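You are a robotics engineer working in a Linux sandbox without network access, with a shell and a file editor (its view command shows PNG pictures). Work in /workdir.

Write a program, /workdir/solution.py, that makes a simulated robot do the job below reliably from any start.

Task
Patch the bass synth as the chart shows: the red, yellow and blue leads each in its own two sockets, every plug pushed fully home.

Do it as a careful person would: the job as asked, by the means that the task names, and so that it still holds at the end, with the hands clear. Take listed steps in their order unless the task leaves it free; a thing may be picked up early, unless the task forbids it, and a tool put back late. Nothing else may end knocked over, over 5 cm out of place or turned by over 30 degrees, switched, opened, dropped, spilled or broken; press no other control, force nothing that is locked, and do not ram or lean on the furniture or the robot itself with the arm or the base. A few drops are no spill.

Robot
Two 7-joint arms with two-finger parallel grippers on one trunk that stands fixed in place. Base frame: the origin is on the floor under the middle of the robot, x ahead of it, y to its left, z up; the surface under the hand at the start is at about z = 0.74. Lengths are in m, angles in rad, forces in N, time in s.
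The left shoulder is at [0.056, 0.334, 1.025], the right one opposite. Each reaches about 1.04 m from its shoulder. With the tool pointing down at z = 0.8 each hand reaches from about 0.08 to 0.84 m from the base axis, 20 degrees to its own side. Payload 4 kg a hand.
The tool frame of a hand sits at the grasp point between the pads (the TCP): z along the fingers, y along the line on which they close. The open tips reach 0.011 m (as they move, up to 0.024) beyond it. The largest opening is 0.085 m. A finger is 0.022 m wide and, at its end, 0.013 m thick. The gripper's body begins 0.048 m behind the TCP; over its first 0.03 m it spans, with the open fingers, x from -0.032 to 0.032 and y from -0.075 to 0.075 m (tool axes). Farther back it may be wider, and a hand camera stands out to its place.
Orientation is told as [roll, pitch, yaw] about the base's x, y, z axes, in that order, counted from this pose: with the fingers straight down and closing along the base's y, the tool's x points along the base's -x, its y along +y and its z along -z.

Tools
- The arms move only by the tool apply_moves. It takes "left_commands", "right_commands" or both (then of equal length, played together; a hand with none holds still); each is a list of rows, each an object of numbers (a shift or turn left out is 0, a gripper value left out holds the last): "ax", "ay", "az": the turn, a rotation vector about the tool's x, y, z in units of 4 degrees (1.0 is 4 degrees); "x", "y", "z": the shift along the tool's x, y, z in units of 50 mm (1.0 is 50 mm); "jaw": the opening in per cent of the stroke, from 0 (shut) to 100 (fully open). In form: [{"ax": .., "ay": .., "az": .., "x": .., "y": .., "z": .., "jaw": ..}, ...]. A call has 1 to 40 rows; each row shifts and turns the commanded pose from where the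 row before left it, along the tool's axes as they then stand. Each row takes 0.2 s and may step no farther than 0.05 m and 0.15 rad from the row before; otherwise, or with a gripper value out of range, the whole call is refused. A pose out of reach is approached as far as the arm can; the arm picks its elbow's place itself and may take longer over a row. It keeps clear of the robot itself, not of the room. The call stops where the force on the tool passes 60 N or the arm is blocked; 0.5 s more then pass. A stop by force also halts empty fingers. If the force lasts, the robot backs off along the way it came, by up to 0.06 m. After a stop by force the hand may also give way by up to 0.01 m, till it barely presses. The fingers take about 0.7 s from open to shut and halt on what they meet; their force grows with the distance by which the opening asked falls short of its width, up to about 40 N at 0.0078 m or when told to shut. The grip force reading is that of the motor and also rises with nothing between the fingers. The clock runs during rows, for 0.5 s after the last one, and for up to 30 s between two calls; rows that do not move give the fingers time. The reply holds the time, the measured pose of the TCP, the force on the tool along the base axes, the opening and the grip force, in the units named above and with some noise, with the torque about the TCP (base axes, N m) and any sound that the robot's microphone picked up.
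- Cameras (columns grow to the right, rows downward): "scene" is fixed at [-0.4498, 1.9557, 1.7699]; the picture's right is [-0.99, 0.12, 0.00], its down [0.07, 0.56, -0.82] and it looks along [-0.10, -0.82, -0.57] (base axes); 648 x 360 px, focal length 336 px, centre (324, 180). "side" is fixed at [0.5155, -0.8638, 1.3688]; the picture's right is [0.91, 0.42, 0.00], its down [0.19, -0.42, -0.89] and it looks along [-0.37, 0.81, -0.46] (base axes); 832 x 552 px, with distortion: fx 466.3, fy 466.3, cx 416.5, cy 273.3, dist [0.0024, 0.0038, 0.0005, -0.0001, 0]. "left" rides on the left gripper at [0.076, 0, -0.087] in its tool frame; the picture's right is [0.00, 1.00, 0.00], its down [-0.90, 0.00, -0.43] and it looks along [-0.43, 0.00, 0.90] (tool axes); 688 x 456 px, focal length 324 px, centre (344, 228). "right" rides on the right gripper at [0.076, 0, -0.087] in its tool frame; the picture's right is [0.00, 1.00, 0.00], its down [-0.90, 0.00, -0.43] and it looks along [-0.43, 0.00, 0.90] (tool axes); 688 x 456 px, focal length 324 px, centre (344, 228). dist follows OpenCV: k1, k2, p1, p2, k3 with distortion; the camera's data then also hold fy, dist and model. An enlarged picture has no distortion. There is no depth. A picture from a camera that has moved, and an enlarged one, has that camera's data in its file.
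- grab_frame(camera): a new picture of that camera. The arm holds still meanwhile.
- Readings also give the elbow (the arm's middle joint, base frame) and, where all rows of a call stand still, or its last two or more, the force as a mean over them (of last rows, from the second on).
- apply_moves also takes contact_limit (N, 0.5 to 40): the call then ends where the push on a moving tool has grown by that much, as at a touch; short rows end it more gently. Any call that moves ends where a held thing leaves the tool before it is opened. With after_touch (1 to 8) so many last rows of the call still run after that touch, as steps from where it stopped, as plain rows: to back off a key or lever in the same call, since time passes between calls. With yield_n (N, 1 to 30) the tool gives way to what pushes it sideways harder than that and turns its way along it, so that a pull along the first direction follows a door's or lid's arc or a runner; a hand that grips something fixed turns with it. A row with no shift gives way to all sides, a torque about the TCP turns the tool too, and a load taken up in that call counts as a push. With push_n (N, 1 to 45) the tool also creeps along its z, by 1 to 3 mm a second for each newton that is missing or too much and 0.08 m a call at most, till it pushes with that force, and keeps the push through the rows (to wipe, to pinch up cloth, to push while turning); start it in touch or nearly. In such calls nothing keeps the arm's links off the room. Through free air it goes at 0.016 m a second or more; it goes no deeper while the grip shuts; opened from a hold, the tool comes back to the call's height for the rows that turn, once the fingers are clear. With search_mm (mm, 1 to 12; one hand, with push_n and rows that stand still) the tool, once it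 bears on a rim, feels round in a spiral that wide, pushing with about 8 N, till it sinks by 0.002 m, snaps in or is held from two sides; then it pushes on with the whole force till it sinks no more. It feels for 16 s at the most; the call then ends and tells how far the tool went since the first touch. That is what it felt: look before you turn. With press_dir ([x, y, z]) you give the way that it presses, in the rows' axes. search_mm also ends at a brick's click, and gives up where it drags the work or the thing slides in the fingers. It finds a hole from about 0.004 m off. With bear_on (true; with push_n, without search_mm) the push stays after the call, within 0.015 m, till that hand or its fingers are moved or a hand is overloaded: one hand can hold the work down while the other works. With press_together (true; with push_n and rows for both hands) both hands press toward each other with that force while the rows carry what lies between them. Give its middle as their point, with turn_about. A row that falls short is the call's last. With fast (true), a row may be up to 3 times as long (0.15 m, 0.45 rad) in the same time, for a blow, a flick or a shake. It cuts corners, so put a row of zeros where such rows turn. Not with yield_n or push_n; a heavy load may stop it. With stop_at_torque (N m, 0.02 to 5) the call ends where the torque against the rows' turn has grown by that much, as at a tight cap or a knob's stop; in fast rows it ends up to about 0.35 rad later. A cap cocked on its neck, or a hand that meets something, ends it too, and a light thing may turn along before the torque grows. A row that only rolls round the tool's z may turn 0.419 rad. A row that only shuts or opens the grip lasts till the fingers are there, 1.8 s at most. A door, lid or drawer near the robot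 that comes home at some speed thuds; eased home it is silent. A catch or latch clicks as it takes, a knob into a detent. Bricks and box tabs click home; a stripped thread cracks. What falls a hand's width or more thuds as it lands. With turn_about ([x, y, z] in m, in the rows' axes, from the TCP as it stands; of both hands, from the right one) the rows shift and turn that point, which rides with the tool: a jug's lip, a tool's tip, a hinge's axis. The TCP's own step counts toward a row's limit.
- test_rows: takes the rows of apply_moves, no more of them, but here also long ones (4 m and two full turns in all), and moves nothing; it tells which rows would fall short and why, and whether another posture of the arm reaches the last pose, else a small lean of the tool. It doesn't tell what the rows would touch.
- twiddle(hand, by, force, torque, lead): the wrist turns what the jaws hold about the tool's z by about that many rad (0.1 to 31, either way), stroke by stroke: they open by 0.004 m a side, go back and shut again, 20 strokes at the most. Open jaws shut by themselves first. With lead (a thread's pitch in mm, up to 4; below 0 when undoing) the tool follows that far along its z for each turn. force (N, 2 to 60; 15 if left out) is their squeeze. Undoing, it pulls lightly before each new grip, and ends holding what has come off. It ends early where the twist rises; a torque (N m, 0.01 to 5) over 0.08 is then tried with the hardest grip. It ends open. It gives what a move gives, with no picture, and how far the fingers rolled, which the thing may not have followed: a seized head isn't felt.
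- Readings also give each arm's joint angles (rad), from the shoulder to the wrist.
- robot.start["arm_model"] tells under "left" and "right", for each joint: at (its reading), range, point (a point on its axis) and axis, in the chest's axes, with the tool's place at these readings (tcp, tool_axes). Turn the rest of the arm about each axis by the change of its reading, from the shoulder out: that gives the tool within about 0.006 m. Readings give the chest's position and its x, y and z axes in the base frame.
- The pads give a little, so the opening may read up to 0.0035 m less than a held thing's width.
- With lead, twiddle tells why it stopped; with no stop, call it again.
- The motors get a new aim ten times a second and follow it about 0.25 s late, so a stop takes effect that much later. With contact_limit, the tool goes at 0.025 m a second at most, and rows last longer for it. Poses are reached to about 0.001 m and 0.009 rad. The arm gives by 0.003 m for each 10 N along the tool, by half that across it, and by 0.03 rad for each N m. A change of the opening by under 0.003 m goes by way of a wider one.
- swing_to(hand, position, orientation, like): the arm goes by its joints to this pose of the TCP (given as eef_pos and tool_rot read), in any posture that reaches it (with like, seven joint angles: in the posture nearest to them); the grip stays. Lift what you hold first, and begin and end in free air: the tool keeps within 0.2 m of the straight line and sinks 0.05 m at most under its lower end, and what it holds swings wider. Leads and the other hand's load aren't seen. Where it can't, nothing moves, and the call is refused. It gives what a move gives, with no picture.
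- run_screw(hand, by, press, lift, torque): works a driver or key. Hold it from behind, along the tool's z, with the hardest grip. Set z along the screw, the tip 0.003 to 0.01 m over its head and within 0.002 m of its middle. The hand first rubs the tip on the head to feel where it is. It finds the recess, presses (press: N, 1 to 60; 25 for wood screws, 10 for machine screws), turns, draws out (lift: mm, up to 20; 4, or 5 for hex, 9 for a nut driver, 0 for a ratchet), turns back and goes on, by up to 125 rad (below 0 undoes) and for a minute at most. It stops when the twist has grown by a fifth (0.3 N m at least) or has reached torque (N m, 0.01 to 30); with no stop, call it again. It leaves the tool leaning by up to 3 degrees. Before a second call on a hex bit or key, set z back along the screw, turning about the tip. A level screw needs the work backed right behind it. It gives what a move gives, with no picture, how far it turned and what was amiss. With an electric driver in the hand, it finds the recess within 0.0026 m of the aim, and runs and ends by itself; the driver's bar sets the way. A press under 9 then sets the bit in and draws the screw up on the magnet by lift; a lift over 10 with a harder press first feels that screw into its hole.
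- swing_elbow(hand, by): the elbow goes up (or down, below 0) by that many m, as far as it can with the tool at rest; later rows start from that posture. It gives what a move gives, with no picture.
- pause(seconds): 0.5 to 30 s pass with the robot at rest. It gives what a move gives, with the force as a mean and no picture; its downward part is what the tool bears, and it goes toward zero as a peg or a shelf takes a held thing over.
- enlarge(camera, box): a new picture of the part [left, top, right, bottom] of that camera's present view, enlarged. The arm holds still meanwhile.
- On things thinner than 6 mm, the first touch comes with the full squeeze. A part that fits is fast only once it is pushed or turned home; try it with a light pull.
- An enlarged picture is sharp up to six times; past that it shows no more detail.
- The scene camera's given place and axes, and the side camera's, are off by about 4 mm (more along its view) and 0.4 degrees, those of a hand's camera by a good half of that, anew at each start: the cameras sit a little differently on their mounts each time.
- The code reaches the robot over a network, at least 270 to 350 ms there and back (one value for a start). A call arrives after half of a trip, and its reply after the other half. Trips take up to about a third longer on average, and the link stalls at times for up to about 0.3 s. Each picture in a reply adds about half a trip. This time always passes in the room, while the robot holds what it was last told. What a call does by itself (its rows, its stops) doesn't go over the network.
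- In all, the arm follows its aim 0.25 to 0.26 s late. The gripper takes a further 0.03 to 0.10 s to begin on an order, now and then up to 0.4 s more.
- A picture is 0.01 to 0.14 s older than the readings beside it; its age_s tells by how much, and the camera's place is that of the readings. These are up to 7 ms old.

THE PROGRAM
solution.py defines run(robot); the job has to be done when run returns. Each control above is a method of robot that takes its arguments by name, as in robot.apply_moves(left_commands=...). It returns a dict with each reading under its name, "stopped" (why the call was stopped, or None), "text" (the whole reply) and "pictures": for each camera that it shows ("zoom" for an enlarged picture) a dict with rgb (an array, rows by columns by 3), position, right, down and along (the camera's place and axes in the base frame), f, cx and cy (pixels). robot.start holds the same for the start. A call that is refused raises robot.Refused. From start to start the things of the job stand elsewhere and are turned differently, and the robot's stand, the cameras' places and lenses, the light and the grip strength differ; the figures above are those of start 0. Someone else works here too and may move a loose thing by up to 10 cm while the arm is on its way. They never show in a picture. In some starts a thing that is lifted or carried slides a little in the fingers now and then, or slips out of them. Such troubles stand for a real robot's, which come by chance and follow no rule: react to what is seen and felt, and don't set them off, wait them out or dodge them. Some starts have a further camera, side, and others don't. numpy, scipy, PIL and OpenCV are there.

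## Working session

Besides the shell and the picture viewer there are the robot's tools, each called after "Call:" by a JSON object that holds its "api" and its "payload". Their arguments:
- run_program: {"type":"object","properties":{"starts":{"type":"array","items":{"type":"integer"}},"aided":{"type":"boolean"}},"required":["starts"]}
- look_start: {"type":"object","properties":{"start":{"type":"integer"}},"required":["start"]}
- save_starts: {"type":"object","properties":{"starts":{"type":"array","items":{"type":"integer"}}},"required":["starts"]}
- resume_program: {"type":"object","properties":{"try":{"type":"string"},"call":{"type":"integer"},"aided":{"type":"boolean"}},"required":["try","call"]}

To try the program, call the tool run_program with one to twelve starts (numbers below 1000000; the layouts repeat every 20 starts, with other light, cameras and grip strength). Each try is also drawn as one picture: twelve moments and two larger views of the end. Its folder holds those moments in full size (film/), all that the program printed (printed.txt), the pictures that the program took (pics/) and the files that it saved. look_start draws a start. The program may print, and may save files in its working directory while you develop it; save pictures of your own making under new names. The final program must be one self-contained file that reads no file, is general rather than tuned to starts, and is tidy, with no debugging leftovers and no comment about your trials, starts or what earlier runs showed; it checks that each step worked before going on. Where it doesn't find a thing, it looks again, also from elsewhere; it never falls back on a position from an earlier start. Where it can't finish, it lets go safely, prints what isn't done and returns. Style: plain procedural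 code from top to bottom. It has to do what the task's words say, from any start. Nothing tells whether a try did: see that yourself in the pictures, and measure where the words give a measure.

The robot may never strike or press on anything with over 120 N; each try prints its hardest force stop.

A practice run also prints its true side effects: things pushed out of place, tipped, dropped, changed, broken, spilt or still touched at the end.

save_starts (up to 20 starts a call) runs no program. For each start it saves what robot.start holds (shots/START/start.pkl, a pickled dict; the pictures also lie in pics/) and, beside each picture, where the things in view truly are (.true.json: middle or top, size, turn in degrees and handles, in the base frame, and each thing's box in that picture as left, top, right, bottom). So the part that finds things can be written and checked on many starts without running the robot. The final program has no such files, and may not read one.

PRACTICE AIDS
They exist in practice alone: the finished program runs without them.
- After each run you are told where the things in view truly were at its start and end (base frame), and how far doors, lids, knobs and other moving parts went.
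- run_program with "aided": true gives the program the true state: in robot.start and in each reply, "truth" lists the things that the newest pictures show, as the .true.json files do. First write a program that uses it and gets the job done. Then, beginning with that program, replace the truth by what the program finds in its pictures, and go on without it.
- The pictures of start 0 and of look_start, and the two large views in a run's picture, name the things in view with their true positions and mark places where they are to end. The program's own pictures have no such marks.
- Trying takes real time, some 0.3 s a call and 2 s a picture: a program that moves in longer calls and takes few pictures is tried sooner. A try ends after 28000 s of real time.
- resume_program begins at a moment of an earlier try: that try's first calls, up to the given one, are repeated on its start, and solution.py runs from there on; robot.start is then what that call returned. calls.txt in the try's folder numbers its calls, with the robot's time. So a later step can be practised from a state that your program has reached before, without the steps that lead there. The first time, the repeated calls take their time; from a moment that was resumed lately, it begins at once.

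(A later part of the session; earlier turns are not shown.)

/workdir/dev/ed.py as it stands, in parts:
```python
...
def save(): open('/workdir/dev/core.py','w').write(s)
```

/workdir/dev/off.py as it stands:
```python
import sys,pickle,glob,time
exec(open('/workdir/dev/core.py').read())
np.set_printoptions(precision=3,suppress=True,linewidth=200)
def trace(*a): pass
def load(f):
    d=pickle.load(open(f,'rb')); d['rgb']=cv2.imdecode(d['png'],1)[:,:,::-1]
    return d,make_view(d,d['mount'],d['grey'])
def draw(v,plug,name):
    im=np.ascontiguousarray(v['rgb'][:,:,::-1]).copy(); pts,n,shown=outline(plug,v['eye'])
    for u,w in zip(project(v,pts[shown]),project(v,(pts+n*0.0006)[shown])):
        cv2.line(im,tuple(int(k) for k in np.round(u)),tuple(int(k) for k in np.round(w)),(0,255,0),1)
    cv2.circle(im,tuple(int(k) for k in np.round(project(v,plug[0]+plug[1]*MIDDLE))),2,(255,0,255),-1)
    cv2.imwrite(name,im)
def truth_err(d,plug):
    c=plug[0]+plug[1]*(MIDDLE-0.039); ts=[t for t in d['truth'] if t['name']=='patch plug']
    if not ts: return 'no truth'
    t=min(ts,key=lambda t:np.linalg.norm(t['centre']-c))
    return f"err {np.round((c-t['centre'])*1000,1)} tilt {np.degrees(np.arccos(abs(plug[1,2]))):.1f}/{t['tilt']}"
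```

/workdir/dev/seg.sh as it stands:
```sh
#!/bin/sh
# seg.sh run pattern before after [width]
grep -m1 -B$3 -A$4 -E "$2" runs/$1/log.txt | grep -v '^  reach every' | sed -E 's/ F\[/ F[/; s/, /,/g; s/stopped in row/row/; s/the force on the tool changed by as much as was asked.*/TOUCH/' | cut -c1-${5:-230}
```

View /tmp/m.png

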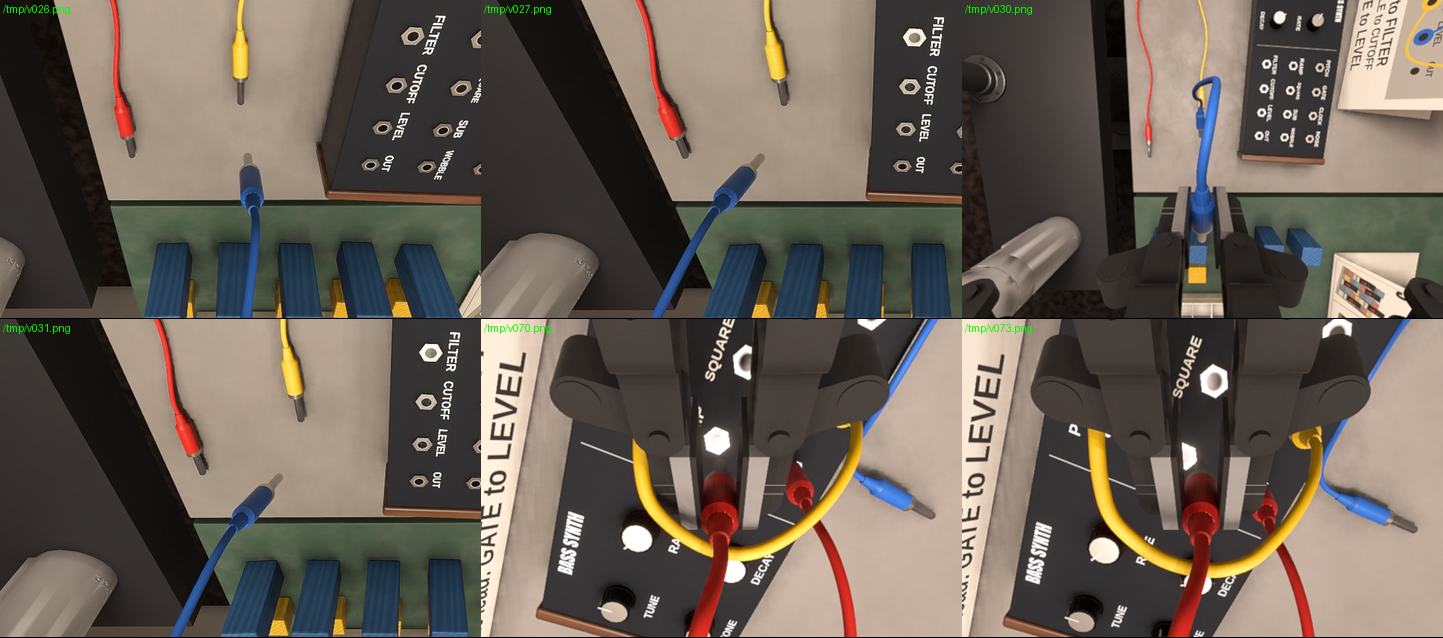

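```bash
cd /workdir && grep -n "^chart (\|^chart {.*(\|order costs" runs/016_start17/log.txt | tail -2 | cut -c1-600; grep -n "SETBACK\|^== " runs/016_start17/log.txt; sh dev/seg.sh 016_start17 "SETBACK" 22 42 190 | grep -v "^  push\|push_home" | sed -E 's/ q\[[^]]*\]//g'
```

```text
26:order costs {('', 'blue'): -0.130, ('', 'red'): 0.050, ('', 'yellow'): -0.130, ('r', 'blue'): 1.590, ('r', 'yellow'): 1.370, ('y', 'blue'): 0.740, ('y', 'red'): 3.870, ('b', 'red'): 1.990, ('b', 'yellow'): -0.130, ('yr', 'blue'): 2.470, ('br', 'yellow'): 1.370, ('by', 'red'): 3.870}
27:chart {red: (4, 8), yellow: (7, 9), blue: (1, 10)} (red, blue, yellow)
28:== step #21 t=68 red held () unfit () seated () doubtful ()
50:== step #38 t=99 red held (left) unfit () seated () doubtful ()
70:== step #55 t=134 red held (left, right) unfit () seated () doubtful ()
120:== step #86 t=180 red held (left) unfit () seated (4) doubtful ()
167:== step #117 t=241 blue held () unfit () seated (4, 8) doubtful ()
189:== step #134 t=267 blue held (left) unfit () seated (4, 8) doubtful ()
209:== step #151 t=301 blue held (left, right) unfit () seated (4, 8) doubtful ()
217:== step #157 t=315 blue held (right) unfit () seated (4, 8) doubtful ()
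236:== step #173 t=341 blue held (right, left) unfit () seated (4, 8) doubtful ()
293:== step #209 t=402 blue held (right) unfit () seated (4, 8, 1) doubtful ()
301:SETBACK blue the blue plug has slid in the fingers
303:== step #214 t=406 blue held (right) unfit (right) seated (4, 8, 1) doubtful ()
322:== step #228 t=436 blue held (right, left) unfit (right) seated (4, 8) doubtful ()
330:== step #234 t=451 blue held (left) unfit () seated (4, 8) doubtful ()
359:SETBACK blue a pose was not reached
362:SETBACK blue it found no way there; nothing moved
365:SETBACK blue it found no way there; nothing moved
370:== step #269 t=494 blue held (left) unfit () seated (4, 8) doubtful ()
389:SETBACK blue a pose was not reached
393:== step #290 t=526 blue held (left) unfit () seated (4, 8) doubtful ()
412:== step #306 t=556 blue held (left, right) unfit () seated (4, 8) doubtful ()
467:== step #340 t=614 blue held (right) unfit () seated (4, 8, 1) doubtful ()
505:== step #363 t=648 yellow held () unfit () seated (4, 8, 1, 10) doubtful ()
527:== step #380 t=675 yellow held (right) unfit () seated (4, 8, 1, 10) doubtful ()
547:== step #397 t=709 yellow held (right, left) unfit () seated (4, 8, 1, 10) doubtful ()
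593:== step #425 t=753 yellow held (left) unfit () seated (4, 8, 1, 10, 7) doubtful ()
~386.1 #203 set_jaw<let_go<finish_plug L [0.581,-0.1431,0.8283] F[1.2,-0.5,-1.2] o0.0238 e0.98 
~388.7 #204 shift<let_go<finish_plug L [0.5888,-0.1107,0.8495] F[-0.3,-0.7,-0.5] o0.0238 e0.99 
[v041 left finish_plug]
 FIT seated GATE 0.998 [[0.576,-0.1593,0.8201],[0.0049,0.0018,-1.0]] d [-0.2,0.1,-0.3] deg 0.299 TRUE err [0.1,0.7,0.1] tilt 0.299 0
~392.4 #206 go_home<finish_plug<plug_in L [0.589,-0.1111,0.8499] F[0.2,-0.3,-0.2] o0.0238 e1.11 
~394.7 #207 glide<go_home<finish_plug L [0.596,-0.0764,0.9802] F[0.1,-1.0,0.7] o0.0238 e1.19 
~398.9 #208 glide<go_home<finish_plug L [0.4194,0.3597,1.0356] F[0.0,-0.1,1.4] o0.0238 e1.33 
~401.9 #209 go_home<finish_plug<plug_in L [0.4205,0.3612,1.0384] F[-0.2,0.8,0.4] o0.0238 e1.15 
== step #209 t=402 blue held (right) unfit () seated (4,8,1) doubtful ()
way in right LEVEL 75.000
~404.5 #211 glide<plug_in<next_step R [0.4775,-0.215,0.9228] F[-0.9,0.2,-0.4] o0.0129 e1.08 
~406.2 #212 glide<find_opening<plug_in R [0.4798,-0.214,0.8966] F[-1.6,-1.5,-0.3] o0.0129 e1.07 
[v042 right look_at_socket]
  synth [1.2475,-0.9972,-0.3484,-1.0108] (0,2,3,5,6,10)
 FIT grip 0.951 [[0.4847,-0.1996,0.8832],[0.0257,0.1012,-0.9945]] d [-0.2,0.2,-2.0] deg 6.144 TRUE err [1.0,-0.3,-2.7] tilt 5.995 6 theta 45.515 slid -1.408 g 19.193 y 1.208
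SETBACK blue the blue plug has slid in the fingers
[v043 right <genexpr>]
== step #214 t=406 blue held (right) unfit (right) seated (4,8,1) doubtful ()
~409.3 #215 set_jaw<visit<unplug L [0.4205,0.3612,1.0384] F[-0.5,-0.8,1.1] o0.0238 e1.15 
way in left GATE 110.000
~414.7 #217 glide<visit<unplug L [0.6151,-0.0573,0.8974] F[-0.4,0.7,0.5] o0.0238 e1.03 
~416.5 #218 glide<visit<unplug L [0.5969,-0.1069,0.8677] F[0.1,-0.1,-0.8] o0.0238 e1.01 
[v044 left visit]
 FIT seated GATE 0.993 [[0.5763,-0.1593,0.82],[0.0052,0.002,-1.0]] d [-0.2,0.1,-0.2] deg 0.320 TRUE err [0.3,0.8,0.0] tilt 0.320 0
~419.1 #220 glide<close_on<unplug L [0.6142,-0.0583,0.8916] F[0.0,0.9,-0.3] o0.0238 e1.03 
~420.8 #221 glide<close_on<unplug L [0.5917,-0.1122,0.8536] F[0.5,0.0,0.0] o0.0238 e1.00 
[v045 left close_on]
 FIT last look 1.000 [[0.5764,-0.1588,0.8209],[0.007,-0.0024,-1.0]] d [0.0,0.6,0.9] deg 0.423 TRUE err [0.5,1.2,0.9] tilt 0.423 0
~422.7 #223 glide<close_on<unplug L [0.5907,-0.1203,0.8472] F[0.2,-0.5,1.0] o0.0238 e1.00 
~424.8 #224 shift<close_on<unplug L [0.5849,-0.1365,0.8347] F[-0.2,0.8,1.0] o0.0238 e1.00 
~426.6 #225 shift<close_on<unplug L [0.5822,-0.1434,0.8305] F[0.3,0.6,-0.9] o0.0238 e1.00 
  short [0.4283,0.2105,0.9278]
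~427.9 #226 set_jaw<close_on<unplug L [0.5823,-0.1435,0.8306] F[0.2,0.1,-0.3] o0.0134 e1.00 
~433.9 #227 shift<unplug<next_step L [0.5819,-0.1426,0.8812] F[0.8,-0.5,-0.5] o0.0134 e1.03  heard: pop
~436.0 #228 glide<rise<unplug R [0.4796,-0.214,0.9492] F[-0.5,-0.5,0.3] o0.0129 e1.10 L [0.5818,-0.1424,0.9497] F[0.3,-0.1,-0.1] o0.0134 q[-0.0,1.5,-1.7,0.9,
== step #228 t=436 blue held (right,left) unfit (right) seated (4,8) doubtful ()
~440.8 #229 glide<side_by_side<next_step R [0.3709,-0.1067,0.9524] F[-0.1,-0.3,0.6] o0.0129 e1.09 L [0.3692,0.1054,0.9519] F[0.2,-0.1,-0.3] o0.0134 q[-1.0,1.
[v046 left measure_grip]
 FIT grip 0.954 [[0.3691,0.0888,0.9422],[0.005,-0.0383,-0.9993]] d [-0.1,-0.1,-0.3] deg 1.795 TRUE err [0.2,0.3,1.2] tilt 2.211 2 theta 55.103 slid 0.931 g 19.728 y 0.091
~445.7 #231 glide<give_up_grip<next_step L [0.3707,0.1297,1.1091] F[0.1,0.9,-0.5] o0.0134 e1.38 R [0.3693,-0.0191,0.8698] F[-0.4,0.1,0.9] o0.0129 q[-0.6,1.3,
~446.9 #232 set_jaw<let_go<give_up_grip R [0.3693,-0.0193,0.8699] F[0.1,-0.3,0.2] o0.0239 e1.14 
~449.4 #233 shift<let_go<give_up_grip R [0.3697,-0.0535,0.8915] F[-0.8,0.2,-0.3] o0.0239 e1.12 
~451.2 #234 glide<give_up_grip<next_step R [0.3692,-0.1369,0.9459] F[0.3,0.2,0.0] o0.0239 e1.08 
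== step #234 t=451 blue held (left) unfit () seated (4,8) doubtful ()
~452.5 #235 glide<hand_over<next_step L [0.3699,0.1306,1.11] F[0.0,0.9,-0.4] o0.0134 e1.38 
~459.3 #237 set_jaw<take<hand_over R [0.3691,-0.1361,0.9458] F[-0.2,0.3,1.0] o0.0239 e1.08 
~461.3 #239 glide<sight_plug<take R [0.3688,-0.1267,0.9098] F[0.3,0.7,0.0] o0.0239 e1.06 
[v047 right sight_plug]
~463.8 #241 glide<sight_plug<take R [0.4198,-0.0941,0.9604] F[-0.2,-0.2,1.4] o0.0239 e1.09 
[v048 right sight_plug]
 FIT sight 0.727 [[0.368,0.0459,0.8711],[0.0279,-0.7824,0.6222]] d [-0.8,4.5,6.4] deg 128.474 TRUE err [-0.6,-12.2,18.2] tilt 51.526 37
  reach right hand would fall short: row 1,2 (row 1: the arm would meet the other arm; short by 0.025 m and 0.157 rad; no clear posture reaches the last pose from here; it does with the tool
  reach right hand would fall short: row 1,2 (row 1: the arm would meet the other arm; short by 0.024 m and 0.157 rad; no clear posture reaches the last pose from here; it does with the tool
  reach right hand would fall short: row 1,2 (row 1: the arm would meet the other arm; short by 0.021 m and 0.14 rad; no clear posture reaches the last pose from here; it does with the tool 
  reach right hand would fall short: row 1,2 (row 1: the arm would meet the other arm; short by 0.012 m and 0.07 rad; no clear posture reaches the last pose from here; it does with the tool 
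  reach right hand would fall short: row 1,2 (row 1: the arm would meet the other arm; short by 0.009 m and 0.052 rad; no clear posture reaches the last pose from here; it does with the tool
```

```bash
cd /workdir && cat dev/moved.py; for s in 9 10 11; do echo $s; python dev/moved.py runs/016_start$s; done
```

```text
import sys,pickle,glob,numpy as np
for r in sys.argv[1:]:
    seen={}; out=[]
    for f in sorted(glob.glob(r+'/v*.pkl')):
        d=pickle.load(open(f,'rb'))
        for t in d['truth']:
            c=np.array(t['centre']); n=t['name']
            if n in('patch plug','diffuser block') or 'knob' in n or (n=='patch lead' and c[2]>0.75): continue
            L=seen.setdefault(n,[])
            if all(np.linalg.norm(c-p)>0.008 for p in L):
                if len(L)>=(3 if n=='patch lead' else 1): out.append(f"{f[-8:-4]} {d['caller']} held{len(d['held'])} {n} {c[:2]}")
                L.append(c)
    print(r,*out[:6],sep='\n   ')
9
runs/016_start9
10
runs/016_start10
11
runs/016_start11
```

```bash
cd /workdir && python dev/moved.py runs/015_start* runs/016_start1 runs/016_start8 runs/016_start13 runs/016_start14 runs/016_start15 runs/016_start16 runs/016_start17 runs/016_start18 | tr '\n' ' ' | sed 's/runs/\nruns/g' | cut -c1-250; echo; for r in runs/01[456]_start*; do echo $r $(grep "FIT grip" $r/log.txt | sed -E 's/.*deg ([0-9.]+).*/\1/' | awk '$1>3' | head -8| tr '\n' ' '); done | awk 'NF>1'
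```

```text
runs/015_start1 
runs/015_start17    v057 <genexpr> held0 patch lead [ 0.339 -0.013]    v063 sight_plug held1 patch lead [ 0.34  -0.024]    v085 <genexpr> held0 patch lead [ 0.367 -0.001]    v096 <genexpr> held0 patch lead [0.349 0.003]    v119 <genexpr> held0 patch 
runs/015_start2 
runs/015_start3 
runs/015_start4 
runs/015_start5 
runs/015_start6 
runs/015_start7 
runs/016_start1 
runs/016_start8 
runs/016_start13 
runs/016_start14    v030 sight_plug held1 patch lead [ 0.454 -0.028] 
runs/016_start15 
runs/016_start16 
runs/016_start17 
runs/016_start18 

runs/014_start19 13.840 3.985 3.295
runs/015_start3 3.072
runs/015_start4 3.769
runs/015_start6 3.868
runs/016_start10 3.244
runs/016_start12 11.165
runs/016_start17 6.144
runs/016_start18 3.475
```

```bash
cd /workdir && python - <<'EOF'
import pickle,glob,numpy as np
for f in sorted(glob.glob('runs/016_start14/v*.pkl'))[24:33]:
    d=pickle.load(open(f,'rb'))
    print(f[-8:],d['caller'],list(d['held']),[(t['name'][6:],t['centre']) for t in d['truth'] if t['name']=='patch lead'])
EOF
python - <<'EOF'
import pickle,glob,numpy as np
# arch shapes at the end of good runs
for r in ['016_start1','016_start8','016_start9','016_start17']:
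    f=sorted(glob.glob(f'/workdir/runs/{r}/v*.pkl'))[-1]
    d=pickle.load(open(f,'rb')); s=d['synth']
    c,sn=np.cos(s[3]),np.sin(s[3]); A=np.array([[sn,c,0],[-c,sn,0],[0,0,1.]])
    for t in d['truth']:
        if t['name']=='patch lead': print(r,np.round((np.array(t['centre'])-s[:3])@A,3),t.get('size'))
EOF
```

```text
v025.pkl easiest_plug [] [('lead', [0.362, 0.083, 0.744]), ('lead', [0.359, -0.014, 0.744]), ('lead', [0.626, -0.056, 0.908])]
v026.pkl easiest_plug [] [('lead', [0.362, 0.083, 0.744]), ('lead', [0.359, -0.014, 0.744]), ('lead', [0.626, -0.056, 0.908])]
v027.pkl sight_plug [] [('lead', [0.362, 0.083, 0.744]), ('lead', [0.359, -0.014, 0.744]), ('lead', [0.626, -0.056, 0.908])]
v028.pkl sight_plug [] [('lead', [0.362, 0.083, 0.744]), ('lead', [0.359, -0.014, 0.744]), ('lead', [0.626, -0.056, 0.908])]
v029.pkl close_on [] [('lead', [0.362, 0.083, 0.744]), ('lead', [0.359, -0.014, 0.744]), ('lead', [0.626, -0.056, 0.908])]
v030.pkl sight_plug ['right'] [('lead', [0.454, -0.028, 0.744]), ('lead', [0.448, -0.052, 1.019]), ('lead', [0.626, -0.056, 0.908])]
v031.pkl sight_plug ['right'] [('lead', [0.454, -0.028, 0.744]), ('lead', [0.448, -0.052, 1.019]), ('lead', [0.626, -0.056, 0.908])]
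v032.pkl close_on ['right'] [('lead', [0.454, -0.028, 0.744]), ('lead', [0.448, -0.052, 1.018]), ('lead', [0.626, -0.056, 0.908])]
v033.pkl measure_grip ['right', 'left'] [('lead', [0.454, -0.028, 0.744]), ('lead', [0.445, 0.008, 1.017]), ('lead', [0.626, -0.056, 0.908])]
016_start1 [ 0.023 -0.031  0.106] None
016_start1 [ 0.071 -0.027  0.107] None
016_start1 [0.069 0.009 0.109] None
016_start8 [ 0.021 -0.033  0.106] None
016_start8 [ 0.091 -0.017  0.107] None
016_start8 [ 0.045 -0.004  0.108] None
016_start9 [ 0.009 -0.023  0.111] None
016_start9 [ 0.083 -0.017  0.11 ] None
016_start9 [0.079 0.001 0.106] None
016_start17 [ 0.007 -0.016  0.112] None
016_start17 [ 0.07  -0.005  0.103] None
016_start17 [ 0.097 -0.003  0.052] None
```

```bash
cd /workdir && python - <<'EOF'
from PIL import Image
import glob
ims=[]
for r in ['016_start1','016_start17','016_start9']:
    im=Image.open(f'runs/{r}/film.png'); w,h=im.size
    ims.append(im.crop((640,600,1280,1000)))
W=Image.new('RGB',(640*3,400))
for i,im in enumerate(ims): W.paste(im,(640*i,0))
W.resize((1500,312)).save('/tmp/m.png')
EOF
ls runs/016_start1/film; cat /tmp/plan.py
```

```text
00_0s.png
01_29s.png
02_57s.png
03_88s.png
04_117s.png
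05_151s.png
06_208s.png
07_262s.png
08_328s.png
09_408s.png
10_506s.png
11_605s.png
exec(open('/workdir/dev/off.py').read())
import json
for k in range(20):
    st=pickle.load(open(f'/workdir/shots/{k}/start.pkl','rb'))
    sy=[x for x in (search_synth(make_view(st['pictures'][h])) for h in ('right','left')) if x is not None]
    if not sy: print(k,'none'); continue
    sy=sy[0]; sy[2]=NUT_TOP; t={'yaw':np.degrees(sy[3])-90}
    cell=SimpleNamespace(synth=sy,chart={'red':[4,8],'yellow':[7,9],'blue':[1,10]})
    t0=time.time(); order=lead_order(cell); t1=time.time()-t0
    out=[];seated=[]
    for c in order:
        cost,turns=best_turns(cell,cell.chart[c],seated)
        for h,s in turns:
            w=approaches(cell,h,nominal_grip(),s,seated)[0]; g=upright(h,nominal_grip(),hole(cell,s)-SHANK*UP,w[1])
            wr=g[0]-WRIST*g[1][:,2]
            out.append(f"{h[0].upper()}>{NAMES[s][:3]} {np.degrees(w[1]):.0f}/{w[0]:.1f}/c{clearance(g,obstacles(cell,seated))*1000:.0f}"+(f"/r{np.linalg.norm(wr-[.056,.334*SIDE[h],1.025]):.2f}/x{wr[0]:.2f}" if w[1]<0.8 else ''))
            seated=seated+[s]
    print(k,cell.synth[[0,1]],int(t['yaw']+90),*out,f'{t1:.1f}s')
```

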